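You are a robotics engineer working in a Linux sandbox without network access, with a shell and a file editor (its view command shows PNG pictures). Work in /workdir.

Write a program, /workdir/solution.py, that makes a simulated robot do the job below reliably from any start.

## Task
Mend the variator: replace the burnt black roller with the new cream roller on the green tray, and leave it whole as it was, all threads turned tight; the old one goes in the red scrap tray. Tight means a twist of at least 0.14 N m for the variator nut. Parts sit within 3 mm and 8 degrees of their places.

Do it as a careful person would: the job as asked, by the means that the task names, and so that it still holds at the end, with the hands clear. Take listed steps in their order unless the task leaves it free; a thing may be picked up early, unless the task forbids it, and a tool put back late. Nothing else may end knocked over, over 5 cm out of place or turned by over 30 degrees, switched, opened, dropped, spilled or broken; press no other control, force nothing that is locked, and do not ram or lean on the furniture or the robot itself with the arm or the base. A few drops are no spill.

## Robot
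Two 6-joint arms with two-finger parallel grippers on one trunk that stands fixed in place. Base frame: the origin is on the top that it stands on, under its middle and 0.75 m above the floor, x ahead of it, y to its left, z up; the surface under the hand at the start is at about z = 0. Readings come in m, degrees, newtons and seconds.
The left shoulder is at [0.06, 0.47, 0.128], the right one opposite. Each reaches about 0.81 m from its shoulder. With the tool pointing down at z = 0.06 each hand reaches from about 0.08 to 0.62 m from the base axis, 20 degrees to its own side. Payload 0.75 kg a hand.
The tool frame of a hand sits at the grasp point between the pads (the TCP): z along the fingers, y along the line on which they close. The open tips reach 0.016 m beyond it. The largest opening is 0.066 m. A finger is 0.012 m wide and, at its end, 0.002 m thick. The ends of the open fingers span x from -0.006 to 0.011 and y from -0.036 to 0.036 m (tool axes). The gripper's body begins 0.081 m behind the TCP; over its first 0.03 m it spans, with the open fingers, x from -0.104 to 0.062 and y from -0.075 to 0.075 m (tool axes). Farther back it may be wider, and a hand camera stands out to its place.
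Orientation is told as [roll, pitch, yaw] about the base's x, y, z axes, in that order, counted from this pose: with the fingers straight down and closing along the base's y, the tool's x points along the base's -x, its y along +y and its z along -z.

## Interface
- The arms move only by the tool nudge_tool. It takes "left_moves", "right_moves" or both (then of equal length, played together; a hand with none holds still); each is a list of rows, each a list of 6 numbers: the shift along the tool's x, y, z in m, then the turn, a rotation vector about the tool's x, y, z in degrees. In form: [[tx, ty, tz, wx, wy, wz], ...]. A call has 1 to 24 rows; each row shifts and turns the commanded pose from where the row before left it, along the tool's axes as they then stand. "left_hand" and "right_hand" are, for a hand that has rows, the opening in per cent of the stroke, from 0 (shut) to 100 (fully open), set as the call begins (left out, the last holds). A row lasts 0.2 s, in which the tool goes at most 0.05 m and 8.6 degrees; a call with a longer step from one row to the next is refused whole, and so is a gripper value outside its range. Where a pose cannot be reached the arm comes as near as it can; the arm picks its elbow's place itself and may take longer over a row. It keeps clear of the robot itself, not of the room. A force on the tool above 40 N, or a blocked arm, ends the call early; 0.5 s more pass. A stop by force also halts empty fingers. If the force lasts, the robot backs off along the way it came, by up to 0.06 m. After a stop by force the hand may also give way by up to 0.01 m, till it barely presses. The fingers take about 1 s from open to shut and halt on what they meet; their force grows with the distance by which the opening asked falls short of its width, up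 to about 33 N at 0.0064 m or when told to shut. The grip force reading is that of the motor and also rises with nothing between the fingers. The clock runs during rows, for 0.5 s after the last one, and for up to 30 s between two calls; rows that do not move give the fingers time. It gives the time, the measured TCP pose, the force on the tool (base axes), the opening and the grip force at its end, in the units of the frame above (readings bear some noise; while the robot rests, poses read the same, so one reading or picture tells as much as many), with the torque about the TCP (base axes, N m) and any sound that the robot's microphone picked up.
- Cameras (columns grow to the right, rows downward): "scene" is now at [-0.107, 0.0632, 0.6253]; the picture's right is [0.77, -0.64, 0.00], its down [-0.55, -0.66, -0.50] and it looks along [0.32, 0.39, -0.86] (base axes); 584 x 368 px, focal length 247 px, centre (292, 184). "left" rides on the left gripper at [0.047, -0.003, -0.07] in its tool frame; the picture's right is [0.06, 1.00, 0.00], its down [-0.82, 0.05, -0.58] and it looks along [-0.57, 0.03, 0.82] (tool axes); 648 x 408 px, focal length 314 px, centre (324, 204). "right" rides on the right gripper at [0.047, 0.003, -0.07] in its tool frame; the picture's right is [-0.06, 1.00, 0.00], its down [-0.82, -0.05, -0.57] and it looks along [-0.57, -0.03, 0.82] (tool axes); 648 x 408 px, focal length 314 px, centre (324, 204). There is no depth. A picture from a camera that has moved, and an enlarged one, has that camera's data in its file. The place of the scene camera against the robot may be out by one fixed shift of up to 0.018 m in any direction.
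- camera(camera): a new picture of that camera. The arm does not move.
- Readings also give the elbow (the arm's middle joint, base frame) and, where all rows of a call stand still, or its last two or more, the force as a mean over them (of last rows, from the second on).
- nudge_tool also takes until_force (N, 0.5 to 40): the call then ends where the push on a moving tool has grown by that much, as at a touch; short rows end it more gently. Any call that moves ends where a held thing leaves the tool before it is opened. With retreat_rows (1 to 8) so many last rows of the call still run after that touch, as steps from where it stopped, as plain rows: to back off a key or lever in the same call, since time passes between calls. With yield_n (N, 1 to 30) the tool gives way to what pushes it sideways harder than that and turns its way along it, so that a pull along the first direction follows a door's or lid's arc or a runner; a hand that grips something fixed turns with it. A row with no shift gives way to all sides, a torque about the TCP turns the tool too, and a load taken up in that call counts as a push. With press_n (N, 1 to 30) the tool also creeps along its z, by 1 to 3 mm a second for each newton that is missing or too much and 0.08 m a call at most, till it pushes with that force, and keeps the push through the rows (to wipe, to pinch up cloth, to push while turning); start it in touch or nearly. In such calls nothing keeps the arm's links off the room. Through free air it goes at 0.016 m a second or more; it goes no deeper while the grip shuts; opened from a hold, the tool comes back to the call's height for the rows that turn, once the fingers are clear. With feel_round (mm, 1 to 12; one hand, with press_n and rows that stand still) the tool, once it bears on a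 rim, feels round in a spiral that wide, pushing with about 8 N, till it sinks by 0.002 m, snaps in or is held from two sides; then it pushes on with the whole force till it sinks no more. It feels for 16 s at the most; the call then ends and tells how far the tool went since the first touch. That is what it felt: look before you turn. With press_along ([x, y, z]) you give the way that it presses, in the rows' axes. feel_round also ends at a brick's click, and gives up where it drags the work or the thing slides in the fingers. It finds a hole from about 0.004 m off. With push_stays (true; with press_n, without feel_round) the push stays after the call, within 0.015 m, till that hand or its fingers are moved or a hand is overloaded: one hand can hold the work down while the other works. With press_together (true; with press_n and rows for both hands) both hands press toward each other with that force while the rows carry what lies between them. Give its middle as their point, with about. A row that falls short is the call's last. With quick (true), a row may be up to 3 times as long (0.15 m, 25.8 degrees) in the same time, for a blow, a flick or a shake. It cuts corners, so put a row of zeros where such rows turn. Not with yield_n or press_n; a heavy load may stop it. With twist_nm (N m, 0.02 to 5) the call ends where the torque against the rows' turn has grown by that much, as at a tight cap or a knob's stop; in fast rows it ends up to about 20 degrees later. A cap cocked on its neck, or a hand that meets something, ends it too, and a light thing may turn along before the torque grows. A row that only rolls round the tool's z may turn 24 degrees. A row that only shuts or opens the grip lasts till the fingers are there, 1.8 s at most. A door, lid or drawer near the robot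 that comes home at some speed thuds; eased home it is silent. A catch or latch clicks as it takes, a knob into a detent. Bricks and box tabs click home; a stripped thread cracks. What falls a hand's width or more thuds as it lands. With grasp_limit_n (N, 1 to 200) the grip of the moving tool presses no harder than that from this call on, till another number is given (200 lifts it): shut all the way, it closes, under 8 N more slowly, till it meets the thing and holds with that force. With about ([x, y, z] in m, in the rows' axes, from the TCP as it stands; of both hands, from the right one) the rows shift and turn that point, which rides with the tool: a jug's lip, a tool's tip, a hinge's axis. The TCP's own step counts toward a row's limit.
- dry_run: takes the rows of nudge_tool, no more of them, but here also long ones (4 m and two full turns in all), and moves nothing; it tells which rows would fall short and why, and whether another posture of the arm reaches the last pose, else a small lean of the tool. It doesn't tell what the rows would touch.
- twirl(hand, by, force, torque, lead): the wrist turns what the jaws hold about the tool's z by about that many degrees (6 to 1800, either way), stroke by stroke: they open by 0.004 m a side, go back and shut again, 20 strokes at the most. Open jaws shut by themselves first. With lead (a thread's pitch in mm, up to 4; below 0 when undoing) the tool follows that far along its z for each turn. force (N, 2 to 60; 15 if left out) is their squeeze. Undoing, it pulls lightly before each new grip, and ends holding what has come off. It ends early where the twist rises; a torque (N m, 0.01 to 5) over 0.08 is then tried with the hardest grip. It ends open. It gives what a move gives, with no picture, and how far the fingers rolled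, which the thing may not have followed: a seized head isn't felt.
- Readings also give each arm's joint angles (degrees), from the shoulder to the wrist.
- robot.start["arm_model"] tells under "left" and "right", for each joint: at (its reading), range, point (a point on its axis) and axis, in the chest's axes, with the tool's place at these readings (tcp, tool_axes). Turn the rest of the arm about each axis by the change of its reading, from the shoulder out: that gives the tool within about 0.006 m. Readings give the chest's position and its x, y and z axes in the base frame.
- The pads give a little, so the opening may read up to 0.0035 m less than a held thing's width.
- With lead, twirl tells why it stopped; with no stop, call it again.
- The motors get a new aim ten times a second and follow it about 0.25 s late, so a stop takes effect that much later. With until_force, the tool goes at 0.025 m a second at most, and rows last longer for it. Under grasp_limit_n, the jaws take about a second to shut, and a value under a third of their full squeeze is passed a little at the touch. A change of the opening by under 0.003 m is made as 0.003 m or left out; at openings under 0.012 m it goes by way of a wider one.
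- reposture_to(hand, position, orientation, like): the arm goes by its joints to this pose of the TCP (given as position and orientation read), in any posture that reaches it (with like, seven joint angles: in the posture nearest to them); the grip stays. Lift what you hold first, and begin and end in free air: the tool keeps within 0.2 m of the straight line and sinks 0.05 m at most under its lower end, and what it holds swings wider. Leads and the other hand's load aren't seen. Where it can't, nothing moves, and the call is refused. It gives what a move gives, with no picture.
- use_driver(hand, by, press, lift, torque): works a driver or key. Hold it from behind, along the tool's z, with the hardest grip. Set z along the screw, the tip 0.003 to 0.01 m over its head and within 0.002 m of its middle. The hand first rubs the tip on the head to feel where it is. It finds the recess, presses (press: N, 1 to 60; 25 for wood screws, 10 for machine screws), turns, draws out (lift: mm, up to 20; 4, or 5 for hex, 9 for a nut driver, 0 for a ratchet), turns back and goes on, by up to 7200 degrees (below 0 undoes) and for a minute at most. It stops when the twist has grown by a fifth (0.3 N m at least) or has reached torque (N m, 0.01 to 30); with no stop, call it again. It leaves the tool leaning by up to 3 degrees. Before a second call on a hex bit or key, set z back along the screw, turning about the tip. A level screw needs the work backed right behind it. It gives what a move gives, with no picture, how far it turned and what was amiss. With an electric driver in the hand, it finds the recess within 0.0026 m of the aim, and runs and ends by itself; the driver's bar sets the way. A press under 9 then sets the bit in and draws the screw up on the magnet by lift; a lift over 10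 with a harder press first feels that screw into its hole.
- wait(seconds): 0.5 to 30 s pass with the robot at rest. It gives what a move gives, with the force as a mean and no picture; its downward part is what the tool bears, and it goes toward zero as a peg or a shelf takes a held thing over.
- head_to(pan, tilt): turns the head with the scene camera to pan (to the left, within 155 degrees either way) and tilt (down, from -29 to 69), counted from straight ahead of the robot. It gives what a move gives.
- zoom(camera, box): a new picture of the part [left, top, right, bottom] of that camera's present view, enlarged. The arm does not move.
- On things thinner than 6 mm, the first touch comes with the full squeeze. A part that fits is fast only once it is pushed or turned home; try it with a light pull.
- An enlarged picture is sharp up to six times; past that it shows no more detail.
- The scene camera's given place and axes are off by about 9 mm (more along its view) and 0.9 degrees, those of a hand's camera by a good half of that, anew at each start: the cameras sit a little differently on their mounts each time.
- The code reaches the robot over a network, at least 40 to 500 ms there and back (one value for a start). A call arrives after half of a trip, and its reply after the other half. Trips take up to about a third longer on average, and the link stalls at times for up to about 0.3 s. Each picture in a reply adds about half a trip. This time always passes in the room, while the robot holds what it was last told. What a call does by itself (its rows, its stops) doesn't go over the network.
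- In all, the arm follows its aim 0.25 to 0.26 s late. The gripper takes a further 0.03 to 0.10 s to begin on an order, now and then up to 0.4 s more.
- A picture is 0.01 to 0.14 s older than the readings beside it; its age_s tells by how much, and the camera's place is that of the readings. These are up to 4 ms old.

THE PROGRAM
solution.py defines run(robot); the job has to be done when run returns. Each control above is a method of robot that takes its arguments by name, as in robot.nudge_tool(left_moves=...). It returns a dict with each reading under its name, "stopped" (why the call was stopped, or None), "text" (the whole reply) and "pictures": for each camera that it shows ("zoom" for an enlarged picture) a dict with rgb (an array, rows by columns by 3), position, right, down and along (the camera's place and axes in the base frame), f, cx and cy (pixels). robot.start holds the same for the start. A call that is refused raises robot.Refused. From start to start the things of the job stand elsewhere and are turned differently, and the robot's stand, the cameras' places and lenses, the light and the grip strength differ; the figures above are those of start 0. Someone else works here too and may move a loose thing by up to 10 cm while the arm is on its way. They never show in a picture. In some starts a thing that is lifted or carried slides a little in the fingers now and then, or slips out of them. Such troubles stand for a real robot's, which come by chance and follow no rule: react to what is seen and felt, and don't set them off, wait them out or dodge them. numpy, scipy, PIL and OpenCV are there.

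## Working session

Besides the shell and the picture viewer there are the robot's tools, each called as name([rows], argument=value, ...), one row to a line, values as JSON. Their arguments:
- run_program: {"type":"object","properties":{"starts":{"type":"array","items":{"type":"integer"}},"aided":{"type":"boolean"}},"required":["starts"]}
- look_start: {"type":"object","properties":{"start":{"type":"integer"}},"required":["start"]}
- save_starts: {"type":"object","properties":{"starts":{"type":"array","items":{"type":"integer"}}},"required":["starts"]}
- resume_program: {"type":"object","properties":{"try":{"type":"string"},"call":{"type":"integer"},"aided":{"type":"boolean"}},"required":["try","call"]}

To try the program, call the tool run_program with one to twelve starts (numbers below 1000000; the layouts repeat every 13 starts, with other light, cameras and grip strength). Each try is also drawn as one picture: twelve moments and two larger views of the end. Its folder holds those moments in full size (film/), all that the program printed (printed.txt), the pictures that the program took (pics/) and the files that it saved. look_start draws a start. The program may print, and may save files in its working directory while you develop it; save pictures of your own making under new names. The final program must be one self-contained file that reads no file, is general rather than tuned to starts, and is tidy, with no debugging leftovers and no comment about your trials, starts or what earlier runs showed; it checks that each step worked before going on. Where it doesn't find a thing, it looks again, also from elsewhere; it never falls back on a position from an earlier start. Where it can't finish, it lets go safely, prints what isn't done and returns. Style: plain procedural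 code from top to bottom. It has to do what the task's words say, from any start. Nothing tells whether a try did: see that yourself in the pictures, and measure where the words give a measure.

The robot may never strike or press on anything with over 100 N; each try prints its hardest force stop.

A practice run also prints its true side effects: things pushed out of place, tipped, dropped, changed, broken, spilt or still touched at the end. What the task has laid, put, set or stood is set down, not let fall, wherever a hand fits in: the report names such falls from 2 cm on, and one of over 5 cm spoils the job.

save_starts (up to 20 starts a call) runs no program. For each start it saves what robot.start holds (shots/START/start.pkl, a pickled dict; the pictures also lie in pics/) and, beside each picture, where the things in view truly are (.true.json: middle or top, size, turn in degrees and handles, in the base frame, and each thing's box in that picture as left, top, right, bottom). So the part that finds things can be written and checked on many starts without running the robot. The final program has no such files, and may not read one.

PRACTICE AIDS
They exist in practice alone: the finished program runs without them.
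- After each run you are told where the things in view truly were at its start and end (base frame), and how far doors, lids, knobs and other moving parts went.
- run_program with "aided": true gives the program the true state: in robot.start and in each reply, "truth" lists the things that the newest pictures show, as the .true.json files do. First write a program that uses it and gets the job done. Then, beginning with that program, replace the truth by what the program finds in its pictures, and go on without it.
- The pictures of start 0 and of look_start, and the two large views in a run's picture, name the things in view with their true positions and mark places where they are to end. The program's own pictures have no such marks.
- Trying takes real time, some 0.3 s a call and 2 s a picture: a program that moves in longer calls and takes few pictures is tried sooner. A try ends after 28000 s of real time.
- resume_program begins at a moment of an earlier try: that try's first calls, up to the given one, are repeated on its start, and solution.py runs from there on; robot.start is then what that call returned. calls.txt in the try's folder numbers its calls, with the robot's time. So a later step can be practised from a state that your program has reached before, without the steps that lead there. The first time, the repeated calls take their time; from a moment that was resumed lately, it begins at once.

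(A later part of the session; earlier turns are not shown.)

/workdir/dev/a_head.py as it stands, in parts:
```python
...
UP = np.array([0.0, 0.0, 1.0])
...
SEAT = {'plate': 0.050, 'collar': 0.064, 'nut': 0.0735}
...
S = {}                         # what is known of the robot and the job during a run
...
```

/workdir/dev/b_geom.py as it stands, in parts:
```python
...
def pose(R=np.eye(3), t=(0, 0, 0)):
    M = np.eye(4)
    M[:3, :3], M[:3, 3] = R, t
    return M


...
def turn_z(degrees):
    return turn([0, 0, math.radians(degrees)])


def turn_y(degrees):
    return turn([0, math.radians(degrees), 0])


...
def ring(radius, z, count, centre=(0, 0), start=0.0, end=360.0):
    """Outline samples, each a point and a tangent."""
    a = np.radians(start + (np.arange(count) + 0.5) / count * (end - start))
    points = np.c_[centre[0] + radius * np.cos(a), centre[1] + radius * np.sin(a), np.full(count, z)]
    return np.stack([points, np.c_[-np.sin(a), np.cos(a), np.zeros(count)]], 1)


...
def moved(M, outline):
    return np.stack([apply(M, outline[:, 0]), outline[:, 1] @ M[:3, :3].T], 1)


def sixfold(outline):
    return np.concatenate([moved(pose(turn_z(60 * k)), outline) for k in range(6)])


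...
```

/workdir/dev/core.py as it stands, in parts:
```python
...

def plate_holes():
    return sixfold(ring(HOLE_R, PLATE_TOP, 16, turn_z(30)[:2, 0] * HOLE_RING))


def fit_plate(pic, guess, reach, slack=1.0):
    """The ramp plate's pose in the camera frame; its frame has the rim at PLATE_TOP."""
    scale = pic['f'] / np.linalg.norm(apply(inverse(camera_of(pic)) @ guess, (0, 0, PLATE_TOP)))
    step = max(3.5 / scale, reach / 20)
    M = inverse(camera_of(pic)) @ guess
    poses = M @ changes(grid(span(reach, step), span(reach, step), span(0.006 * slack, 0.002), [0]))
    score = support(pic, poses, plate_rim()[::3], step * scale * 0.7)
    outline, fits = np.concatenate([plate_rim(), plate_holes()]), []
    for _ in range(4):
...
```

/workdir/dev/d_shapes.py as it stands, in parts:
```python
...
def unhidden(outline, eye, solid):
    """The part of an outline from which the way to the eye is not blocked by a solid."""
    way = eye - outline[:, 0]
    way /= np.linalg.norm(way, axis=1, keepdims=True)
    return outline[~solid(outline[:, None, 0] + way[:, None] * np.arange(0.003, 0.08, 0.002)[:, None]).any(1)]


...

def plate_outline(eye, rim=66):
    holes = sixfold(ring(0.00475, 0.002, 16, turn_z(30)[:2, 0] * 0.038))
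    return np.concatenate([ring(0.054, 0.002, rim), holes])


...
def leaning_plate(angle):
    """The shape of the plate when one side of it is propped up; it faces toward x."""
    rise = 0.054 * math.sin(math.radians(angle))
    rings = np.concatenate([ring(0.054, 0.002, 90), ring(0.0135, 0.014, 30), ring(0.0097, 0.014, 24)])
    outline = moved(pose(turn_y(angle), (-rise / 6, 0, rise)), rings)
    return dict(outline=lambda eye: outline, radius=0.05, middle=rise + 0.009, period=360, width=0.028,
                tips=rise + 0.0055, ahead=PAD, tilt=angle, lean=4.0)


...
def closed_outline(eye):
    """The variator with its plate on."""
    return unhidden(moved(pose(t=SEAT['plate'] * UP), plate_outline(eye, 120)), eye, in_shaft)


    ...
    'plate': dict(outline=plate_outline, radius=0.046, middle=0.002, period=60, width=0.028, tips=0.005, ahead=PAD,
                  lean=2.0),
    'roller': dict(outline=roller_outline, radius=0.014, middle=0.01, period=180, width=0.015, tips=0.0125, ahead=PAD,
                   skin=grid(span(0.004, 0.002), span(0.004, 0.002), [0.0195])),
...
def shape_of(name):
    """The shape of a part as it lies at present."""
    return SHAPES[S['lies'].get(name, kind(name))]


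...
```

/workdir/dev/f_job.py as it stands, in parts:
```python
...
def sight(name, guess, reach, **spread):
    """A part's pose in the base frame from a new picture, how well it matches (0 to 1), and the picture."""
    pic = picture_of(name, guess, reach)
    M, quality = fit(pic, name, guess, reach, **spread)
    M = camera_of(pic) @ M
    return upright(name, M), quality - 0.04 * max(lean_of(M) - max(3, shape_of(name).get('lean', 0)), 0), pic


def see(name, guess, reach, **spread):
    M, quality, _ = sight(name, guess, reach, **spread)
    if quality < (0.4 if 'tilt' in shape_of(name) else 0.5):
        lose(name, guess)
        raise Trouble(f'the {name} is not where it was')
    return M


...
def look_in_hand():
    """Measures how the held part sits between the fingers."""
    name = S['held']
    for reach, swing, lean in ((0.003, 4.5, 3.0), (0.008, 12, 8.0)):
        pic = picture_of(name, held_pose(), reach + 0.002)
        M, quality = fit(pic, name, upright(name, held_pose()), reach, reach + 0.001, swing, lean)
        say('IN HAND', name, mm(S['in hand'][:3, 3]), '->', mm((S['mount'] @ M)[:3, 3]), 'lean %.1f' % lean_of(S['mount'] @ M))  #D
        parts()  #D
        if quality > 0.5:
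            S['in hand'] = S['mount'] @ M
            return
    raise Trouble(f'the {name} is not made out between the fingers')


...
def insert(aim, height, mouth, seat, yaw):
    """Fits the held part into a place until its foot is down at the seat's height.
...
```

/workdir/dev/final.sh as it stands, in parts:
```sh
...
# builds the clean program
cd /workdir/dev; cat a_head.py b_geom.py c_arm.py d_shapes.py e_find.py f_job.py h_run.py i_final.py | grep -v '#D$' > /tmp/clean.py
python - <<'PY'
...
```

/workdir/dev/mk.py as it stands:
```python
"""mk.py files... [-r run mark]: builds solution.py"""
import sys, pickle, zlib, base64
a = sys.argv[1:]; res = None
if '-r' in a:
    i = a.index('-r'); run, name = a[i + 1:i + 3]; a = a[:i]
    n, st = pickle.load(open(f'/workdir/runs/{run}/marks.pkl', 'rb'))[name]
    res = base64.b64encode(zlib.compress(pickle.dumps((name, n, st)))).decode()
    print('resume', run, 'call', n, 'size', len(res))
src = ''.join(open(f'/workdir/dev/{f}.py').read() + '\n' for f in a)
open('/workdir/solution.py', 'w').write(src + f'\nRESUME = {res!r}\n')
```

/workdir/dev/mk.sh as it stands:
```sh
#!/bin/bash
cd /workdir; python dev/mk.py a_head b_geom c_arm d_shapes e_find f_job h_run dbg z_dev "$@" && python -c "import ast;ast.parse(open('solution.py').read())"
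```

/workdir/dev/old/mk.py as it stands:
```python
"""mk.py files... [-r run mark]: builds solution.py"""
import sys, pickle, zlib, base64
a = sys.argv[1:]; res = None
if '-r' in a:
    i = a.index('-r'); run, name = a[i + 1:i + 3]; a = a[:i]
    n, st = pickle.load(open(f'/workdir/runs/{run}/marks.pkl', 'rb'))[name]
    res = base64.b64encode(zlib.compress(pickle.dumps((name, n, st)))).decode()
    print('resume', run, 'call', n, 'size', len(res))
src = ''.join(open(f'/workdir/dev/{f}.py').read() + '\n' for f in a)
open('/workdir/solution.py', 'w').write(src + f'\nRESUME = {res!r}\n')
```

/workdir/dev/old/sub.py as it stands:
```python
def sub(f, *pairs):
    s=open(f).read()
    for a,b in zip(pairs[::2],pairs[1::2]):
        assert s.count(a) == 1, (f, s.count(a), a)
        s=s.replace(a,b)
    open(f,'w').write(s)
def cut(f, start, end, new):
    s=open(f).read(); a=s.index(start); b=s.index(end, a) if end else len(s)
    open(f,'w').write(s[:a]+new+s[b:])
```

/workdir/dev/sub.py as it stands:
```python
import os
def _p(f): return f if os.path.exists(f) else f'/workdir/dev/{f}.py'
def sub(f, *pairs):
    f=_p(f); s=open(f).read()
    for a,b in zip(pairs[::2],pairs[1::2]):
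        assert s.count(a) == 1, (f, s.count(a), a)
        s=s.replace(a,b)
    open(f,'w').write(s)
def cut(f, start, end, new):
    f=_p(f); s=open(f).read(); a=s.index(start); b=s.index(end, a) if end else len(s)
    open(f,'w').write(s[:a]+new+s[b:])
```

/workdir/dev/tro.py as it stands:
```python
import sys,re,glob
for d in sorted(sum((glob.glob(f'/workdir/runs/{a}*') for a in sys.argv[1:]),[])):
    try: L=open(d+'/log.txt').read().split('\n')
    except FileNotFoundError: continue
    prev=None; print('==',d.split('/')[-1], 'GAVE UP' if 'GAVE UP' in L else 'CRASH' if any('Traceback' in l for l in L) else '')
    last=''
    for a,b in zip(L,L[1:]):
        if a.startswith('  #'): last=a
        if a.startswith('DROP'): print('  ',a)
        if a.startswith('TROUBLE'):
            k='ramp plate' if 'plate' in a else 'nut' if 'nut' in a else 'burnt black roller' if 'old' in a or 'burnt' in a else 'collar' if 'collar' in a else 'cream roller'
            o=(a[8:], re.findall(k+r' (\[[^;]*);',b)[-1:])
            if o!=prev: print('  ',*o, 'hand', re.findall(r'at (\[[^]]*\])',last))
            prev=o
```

```bash
cd /workdir && python - <<'E'
import sys; sys.path.insert(0,'dev')
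from sub import *
sub('d_shapes', """def plate_outline(eye, rim=66):
    holes = sixfold(ring(0.00475, 0.002, 16, turn_z(30)[:2, 0] * 0.038))
    return np.concatenate([ring(0.054, 0.002, rim), holes])
""", """def plate_holes():
    return sixfold(ring(0.00475, 0.002, 16, turn_z(30)[:2, 0] * 0.038))


def plate_rings(count):
    \"\"\"The rim, and the top of the boss.\"\"\"
    return np.concatenate([ring(0.054, 0.002, count), ring(0.0135, 0.014, 32), ring(0.0097, 0.014, 26)])


def plate_outline(eye):
    return np.concatenate([plate_rings(66), plate_holes()])
""",
"""    rings = np.concatenate([ring(0.054, 0.002, 90), ring(0.0135, 0.014, 30), ring(0.0097, 0.014, 24)])
    outline = moved(pose(turn_y(angle), (-rise / 6, 0, rise)), rings)
""", """    outline = moved(pose(turn_y(angle), (-rise / 6, 0, rise)), plate_rings(90))
""",
"""    return unhidden(moved(pose(t=SEAT['plate'] * UP), plate_outline(eye, 120)), eye, in_shaft)
""", """    plate = np.concatenate([ring(0.054, 0.002, 120), plate_holes()])
    return unhidden(moved(pose(t=SEAT['plate'] * UP), plate), eye, in_shaft)
""",
"""                  lean=2.0),
""", """                  lean=2.0, sure=0.46),
""")
sub('f_job', """def see(name, guess, reach, **spread):
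    M, quality, _ = sight(name, guess, reach, **spread)
    if quality < (0.4 if 'tilt' in shape_of(name) else 0.5):
""", """def is_match(name, quality):
    return quality > (0.4 if name == 'plate' or 'tilt' in shape_of(name) else 0.5)


def see(name, guess, reach, **spread):
    M, quality, _ = sight(name, guess, reach, **spread)
    if not is_match(name, quality):
""",
"""        if quality > 0.5:
            S['in hand'] = S['mount'] @ M""", """        if is_match(name, quality):
            S['in hand'] = S['mount'] @ M""")
E
python dev/tro.py 041_start63 041_start65 041_start70 041_start72; dev/L 041_start63 200 'MARK put the burnt' 'MARK fit the new' | grep -v -E "^(CANDIDATE|PIC)" | cut -c1-220 | head -80
```

```text
== 041_start63 
   take off the collar the collar slipped out of the fingers ['[203.0, 303.0, 69.0] -108.0 0'] hand ['[200.1, 302.8, 109.3]']
   DROP collar [230.1, 179.8, 2.9] axis [201.6, 301.9, 0.0]
   take off the ramp plate the plate slipped out of the fingers ['[261.0, 415.0, 7.0] -87.0 0'] hand ['[267.2, 417.5, 91.6]']
   DROP old roller [163.4, 296.4, 55.2] axis [200.1, 305.3, 0.0]
   put the burnt roller in the scrap tray the old roller slipped out of the fingers ['[168.0, 291.0, 44.0] -155.0 40'] hand ['[167.5, 297.1, 87.8]']
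   put the burnt roller in the scrap tray the old roller is not where it was ['[347.0, 158.0, 12.0] 97.0 0'] hand ['[348.1, 159.5, 50.4]']
   put on the ramp plate the plate is not where it was ['[299.0, 416.0, 7.0] -87.0 0'] hand ['[259.2, 414.8, 74.9]']
== 041_start65 
   DROP collar [260.4, 400.4, 1.5] axis [316.6, 288.3, 0.0]
   DROP plate [106.0, 276.2, 5.5] axis [316.6, 288.4, 0.0]
   DROP old roller [291.5, 262.9, 49.2] axis [316.8, 287.8, 0.0]
   put the burnt roller in the scrap tray the old roller slipped out of the fingers ['[291.0, 256.0, 44.0] -130.0 35'] hand ['[294.2, 264.9, 84.4]']
   put the burnt roller in the scrap tray the old roller is not where it was ['[320.0, 139.0, 12.0] 89.0 0'] hand ['[322.5, 142.7, 53.2]']
   DROP collar [291.0, 332.7, 75.4] axis [316.7, 288.9, 0.0]
   put on the collar the collar slipped out of the fingers ['[295.0, 322.0, 57.0] -63.0 0'] hand ['[313.6, 292.7, 131.3]']
   DROP collar [278.3, 409.3, 21.1] axis [316.7, 288.9, 0.0]
   put on the collar the collar slipped out of the fingers ['[277.0, 408.0, 5.0] -19.0 0'] hand ['[282.7, 409.8, 30.5]']
== 041_start70 
   DROP new roller [215.2, 124.0, 38.1] axis [219.7, 306.1, 0.0]
   fit the new roller the new roller slipped out of the fingers ['[219.0, 128.0, 14.0] 23.0 90'] hand ['[206.5, 274.4, 102.3]']
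   fit the new roller the new roller is not where it was ['[219.0, 128.0, 14.0] 23.0 90'] hand ['[206.7, 278.1, 76.2]']
   DROP new roller [213.4, 130.7, 21.3] axis [219.7, 306.1, 0.0]
   fit the new roller the new roller slipped out of the fingers ['[217.0, 133.0, 14.0] -157.0 90'] hand ['[206.9, 272.3, 100.0]']
   DROP new roller [210.6, 138.2, 21.8] axis [219.7, 306.1, 0.0]
   fit the new roller the new roller slipped out of the fingers ['[214.0, 135.0, 14.0] 16.0 90'] hand ['[205.0, 272.5, 100.1]']
== 041_start72 
   put the burnt roller in the scrap tray something is in the way of the old roller ['[383.0, 150.0, 27.0] 1.0 91'] hand ['[378.9, 142.7, 44.2]']
   put the burnt roller in the scrap tray the old roller is not where it was ['[238.0, 493.0, 10.0] -39.0 90'] hand ['[286.8, 471.2, 75.4]']
   DROP old roller [359.9, 148.9, 32.3] axis [302.2, 345.0, 0.0]
   put the burnt roller in the scrap tray the old roller slipped out of the fingers ['[362.0, 155.0, 14.0] 1.0 90'] hand ['[373.5, 146.7, 60.9]']
   DROP plate [300.4, 345.3, 91.2] axis [301.8, 345.2, 0.0]
   put on the ramp plate the plate slipped out of the fingers ['[300.0, 346.0, 57.0] -85.0 0'] hand ['[304.0, 343.8, 106.7]']
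   DROP nut [208.2, 265.5, 18.6] axis [302.0, 345.0, 0.0]
   screw on the nut the nut slipped out of the fingers ['[208.0, 271.0, 7.0] -23.0 0'] hand ['[208.5, 264.4, 45.0]']
MARK put the burnt roller in the scrap tray 205
AFRESH
#207 t=267.8 at [259.8,412.8,143.5] sl [1.2,-0.3,1.5] y-119.8/0.7 l0.5 F [0.0,0.1,1.1] Tz -0.01 w 0.0659 0.1
#208 t=270.5 at [364.2,154.7,131.5] sl [2.1,-3.7,7.5] y-180.0/0.2 l0.9 F [-3.1,3.6,-0.2] Tz -0.02 w 0.0448 0.0
TRAY red 0.77 [350.3,153.0,4.0]
#210 t=272.6 at [364.2,154.1,132.3] sl [2.1,-3.1,6.7] y-76.2/-0.2 l1.1 F [-3.7,2.9,-0.4] Tz 0.0 w 0.0448 0.2
#211 t=274.9 at [201.9,301.4,130.2] sl [-0.7,0.9,4.8] y-49.9/-0.1 l0.3 F [1.6,-1.8,0.2] Tz 0.01 w 0.0659 0.0
#212 t=275.8 at [201.4,302.0,129.9] sl [-0.2,0.3,5.1] y-49.9/-0.1 l0.4 F [2.9,-1.8,0.1] Tz 0.0 w 0.0659 0.0
#213 t=276.6 at [201.3,302.2,129.8] sl [-0.1,0.1,5.2] y-49.9/-0.1 l0.4 F [2.3,-3.1,-0.1] Tz 0.0 w 0.0659 0.1
FIT open [201.0,302.3,0.1] off [-0.2,-0.0,0.1] y22.3 l0.3 q 0.83
SHADES [624 545 711 203 715 690]
#216 t=278.8 at [198.9,304.0,129.6] sl [2.3,-1.7,5.3] y1.6/-0.5 l1.0 F [0.8,-0.9,-0.5] Tz -0.03 w 0.0659 0.0
#217 t=280.0 at [169.2,287.7,132.2] sl [-0.9,0.9,2.8] y22.3/-0.1 l0.6 F [1.1,-1.8,-0.1] Tz -0.05 w 0.0269 0.1
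FIT open [199.3,305.1,0.4] off [-2.4,2.8,0.4] y22.4 l0.3 q 0.82
#219 t=282.1 at [168.6,292.5,77.6] sl [1.2,0.1,-1.1] y22.4/-0.2 l0.2 F [0.2,0.4,1.4] Tz -0.01 w 0.0269 0.0
FIT open [200.1,305.3,-0.1] off [0.3,0.3,-0.1] y22.4 l0.0 q 0.82
#221 t=283.5 at [169.7,292.6,67.7] sl [1.0,0.3,-0.6] y22.4/-0.2 l0.3 F [-0.8,-0.4,2.0] Tz -0.02 w 0.0269 0.1
#222 t=284.3 at [170.8,293.3,63.2] sl [0.2,-0.2,-0.7] y22.4/-0.2 l0.3 F [-0.5,-0.2,1.0] Tz -0.03 w 0.0269 0.1
#223 t=285.2 at [170.6,293.3,60.6] sl [-0.1,-0.4,-0.5] y22.4/-0.2 l0.2 F [0.1,-0.4,2.2] Tz -0.01 w 0.0269 0.0
#224 t=286.1 at [169.9,294.0,58.3] sl [0.3,-1.3,-0.2] y22.4/-0.2 l0.3 F [-0.7,0.2,2.7] Tz -0.05 w 0.0269 0.0
#225 t=287.9 at [169.8,293.0,57.3] sl [0.4,-0.3,0.8] y22.4/-0.3 l0.3 F [0.8,-0.3,3.6] Tz 0.03 w 0.0138 32.9
TRUTH pulley [202.0,303.0,45.0] -103.0 0; cream roller [195.0,269.0,40.0] -103.0 90; cream roller [229.0,279.0,40.0] -43.0 90; cream roller [236.0,314.0,40.0] 17.0 89; cream roller [210.0,338.0,40.0] 
DROP old roller [163.4,296.4,55.2] axis [200.1,305.3,0.0]
TRUTH pulley [202.0,303.0,45.0] -103.0 0; cream roller [195.0,269.0,40.0] -103.0 90; cream roller [229.0,279.0,40.0] -43.0 90; cream roller [236.0,314.0,40.0] 17.0 89; cream roller [210.0,338.0,40.0] 
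#228 t=293.2 at [167.5,297.1,87.8] sl [2.7,-4.4,5.5] y22.4/0.0 l1.3 F [-1.1,0.0,-1.4] Tz 0.0 w 0.0 26.4
TROUBLE put the burnt roller in the scrap tray the old roller slipped out of the fingers
TRUTH pulley [202.0,303.0,45.0] -103.0 0; cream roller [195.0,269.0,40.0] -103.0 90; cream roller [229.0,279.0,40.0] -43.0 90; cream roller [236.0,314.0,40.0] 17.0 89; cream roller [210.0,338.0,40.0] 
MARK put the burnt roller in the scrap tray!0 230
#231 t=295.3 at [167.5,296.7,88.1] sl [2.7,-4.0,5.2] y22.4/0.0 l1.2 F [0.2,-0.5,-0.1] Tz -0.01 w 0.008 0.0
#232 t=298.0 at [168.5,296.2,134.0] sl [1.7,-3.5,7.0] y22.4/-0.1 l1.2 F [0.5,-1.0,-2.0] Tz -0.01 w 0.008 0.1
#233 t=300.3 at [168.1,296.1,135.4] sl [2.1,-3.4,5.6] y-118.1/0.7 l1.2 F [-0.3,0.9,-2.2] Tz 0.02 w 0.008 0.1
#234 t=301.8 at [164.8,298.9,173.1] sl [-0.6,-2.7,6.9] y-149.0/0.4 l1.2 F [1.0,0.2,-2.8] Tz 0.0 w 0.0659 0.1
FIT old roller [191.0,243.1,-2.6] off [0.2,-1.8,-2.6] y171.7 l1.8 q 0.33
FIT old roller [160.2,289.3,36.5] off [-2.6,-1.6,3.5] y22.1 l0.5 q 0.44
FIT old roller [149.5,281.0,11.5] off [2.7,2.1,11.5] y112.3 l1.0 q 0.35
FIT old roller [166.1,293.8,32.6] off [-0.7,0.9,-0.4] y0.0 l1.9 q 0.23
FIT old roller [236.5,194.0,9.9] off [-2.3,3.1,9.9] y-0.0 l2.8 q 0.27
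FIT old roller [177.9,344.2,32.3] off [-2.9,-2.7,-0.7] y-0.0 l2.9 q 0.24
FIT old roller [168.3,288.6,33.0] off [-0.5,-2.3,-0.0] y-68.0 l5.7 q 0.62
FIT old roller [142.1,196.8,6.1] off [-2.7,-0.1,6.1] y-54.0 l6.1 q 0.23
FIT old roller [239.7,184.7,-4.9] off [-1.1,-4.2,-4.9] y101.2 l6.3 q 0.28
FIT old roller [167.3,290.5,31.1] off [-1.5,1.6,-1.9] y-66.3 l4.9 q 0.68
FIT old roller [237.5,188.2,-0.2] off [-3.3,-0.7,-0.2] y-81.2 l7.2 q 0.38
FIT old roller [139.9,196.5,5.0] off [-2.9,3.6,5.0] y-91.7 l7.9 q 0.28
MATCH old roller roller aslant [168.0,289.7,31.0] y-66 margin 0.20
#248 t=314.8 at [163.6,298.4,175.5] sl [0.6,-2.2,4.5] y-96.2/-0.5 l0.9 F [-0.1,0.0,-0.8] Tz -0.01 w 0.0659 0.0
#249 t=316.3 at [168.3,290.9,147.0] sl [-0.3,-1.2,-2.0] y-66.3/-0.3 l0.2 F [0.3,-0.6,1.4] Tz 0.0 w 0.0659 0.0
FIT old roller [167.4,290.7,31.5] off [-0.6,1.0,0.5] y-67.0 l4.8 q 0.65
FOUND old roller roller aslant [168.0,289.8,31.5] y-67 margin 0.17
TRUTH pulley [202.0,303.0,45.0] -103.0 0; cream roller [195.0,269.0,40.0] -103.0 90; cream roller [229.0,279.0,40.0] -43.0 90; cream roller [176.0,327.0,40.0] 137.0 89; cream roller [230.0,87.0,14.0] 
AFRESH
#252 t=319.6 at [167.6,290.6,143.7] sl [0.4,-0.9,1.3] y-161.6/0.4 l0.4 F [1.0,-1.3,1.9] Tz 0.05 w 0.0659 0.0
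#253 t=321.9 at [347.1,155.9,132.3] sl [3.2,-2.9,6.7] y-180.0/0.3 l0.9 F [-2.6,2.2,-1.3] Tz 0.02 w 0.0448 0.1
TRAY red 0.75 [348.3,155.0,4.0]
#255 t=324.0 at [348.4,154.8,132.1] sl [1.9,-1.8,6.9] y-85.4/-0.3 l1.1 F [-1.0,0.1,-0.5] Tz 0.02 w 0.0448 0.1
#256 t=326.3 at [168.6,288.3,131.3] sl [-0.6,1.5,3.7] y-67.0/0.1 l0.6 F [1.9,-2.6,-0.2] Tz -0.01 w 0.032 0.1
#257 t=327.2 at [166.8,290.6,123.5] sl [1.2,-0.8,1.5] y-67.0/0.0 l0.4 F [0.2,-0.8,1.6] Tz -0.01 w 0.032 0.0
FIT old roller [167.5,290.8,31.5] off [-0.5,1.0,-0.0] y-67.6 l4.8 q 0.66
#259 t=329.2 at [169.4,287.8,76.2] sl [-0.2,-1.2,0.3] y-67.6/0.1 l0.3 F [0.7,-1.3,2.1] Tz 0.0 w 0.0259 0.1
FIT old roller [167.3,291.2,31.5] off [-0.6,1.4,0.1] y-68.9 l5.7 q 0.64
#261 t=330.7 at [169.7,286.2,67.8] sl [-1.0,-0.3,-0.1] y-67.6/0.1 l0.3 F [0.4,0.6,1.8] Tz 0.0 w 0.0259 0.1
#262 t=331.6 at [168.6,287.8,62.5] sl [-0.6,-1.6,0.6] y-67.6/0.1 l0.4 F [0.0,-0.8,2.0] Tz -0.01 w 0.0259 0.0
#263 t=332.4 at [168.8,286.4,60.5] sl [-0.8,-0.9,0.6] y-67.6/0.1 l0.3 F [1.1,-0.1,1.9] Tz 0.01 w 0.0259 0.0
#264 t=333.3 at [168.4,287.2,58.5] sl [-0.5,-1.4,0.6] y-67.6/0.1 l0.3 F [1.4,-1.2,1.7] Tz 0.0 w 0.0259 0.1
#265 t=335.2 at [168.2,287.0,58.1] sl [-0.3,-1.2,1.0] y-67.6/0.1 l0.2 F [1.1,-1.0,6.4] Tz -0.03 w 0.0186 33.0
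TRUTH pulley [202.0,303.0,45.0] -103.0 0; cream roller [195.0,269.0,40.0] -103.0 90; cream roller [229.0,279.0,40.0] -43.0 90; cream roller [230.0,87.0,14.0] -168.0 90; ramp plate [261.0,415.0,7.0] -8
#266 t=337.1 at [166.2,290.0,82.4] sl [1.7,-4.2,6.6] y-67.6/0.1 l1.2 F [-0.2,-0.2,-1.9] Tz 0.03 w 0.0186 32.2
FIT old roller [165.7,294.1,55.0] off [0.6,0.8,-0.8] y-71.9 l6.7 q 0.72
IN HAND old roller [3.1,0.3,26.6] -> [3.1,1.0,27.6] l5.9
TRUTH pulley [202.0,303.0,45.0] -103.0 0; cream roller [195.0,269.0,40.0] -103.0 90; cream roller [229.0,279.0,40.0] -43.0 90; cream roller [230.0,87.0,14.0] -168.0 90; ramp plate [261.0,415.0,7.0] -8
#268 t=341.4 at [345.5,158.1,58.8] sl [2.8,-3.1,8.2] y-180.0/0.2 l0.8 F [-2.7,2.8,0.1] Tz 0.01 w 0.0186 33.2
TRAY red 0.52 [358.3,155.0,4.0]
#270 t=342.5 at [350.7,156.8,60.5] sl [3.6,-1.8,7.8] y-180.0/0.3 l1.1 F [-2.4,2.2,-0.4] Tz 0.08 w 0.0186 32.8
#271 t=343.4 at [351.3,156.3,53.5] sl [-0.1,-0.3,3.1] y-180.0/0.2 l0.6 F [0.5,-0.3,1.1] Tz 0.0 w 0.0186 33.3
#272 t=344.4 at [351.3,155.8,44.4] sl [-0.1,-0.1,2.7] y-180.0/0.2 l0.6 F [0.1,0.1,1.6] Tz 0.03 w 0.0186 33.2
#273 t=345.3 at [351.2,156.4,39.4] sl [-0.1,-0.6,2.8] y-180.0/0.2 l0.7 F [0.0,-0.6,1.7] Tz 0.03 w 0.0186 32.5
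#274 t=346.2 at [351.2,156.3,37.2] sl [-0.0,-0.8,2.6] y-180.0/0.2 l0.7 F [0.7,-1.4,1.6] Tz 0.02 w 0.0186 32.8
#275 t=347.1 at [351.0,156.8,35.1] sl [0.2,-1.5,2.7] y-180.0/0.2 l0.6 F [0.3,-0.4,2.1] Tz 0.03 w 0.0186 33.0
#276 t=347.9 at [350.8,156.9,34.0] sl [0.4,-1.6,2.3] y-180.0/0.2 l0.6 F [1.3,-0.7,2.0] Tz 0.02 w 0.0186 33.2
#277 t=348.8 at [350.9,157.0,32.3] sl [0.3,-1.7,2.5] y-180.0/0.2 l0.7 F [0.1,0.0,1.5] Tz 0.03 w 0.0186 33.0
```

```bash
cd /workdir && dev/mk.sh && mkdir -p dev/old/v42 && cp dev/[a-i]_*.py dev/old/v42/
```

```text
(no output)
```

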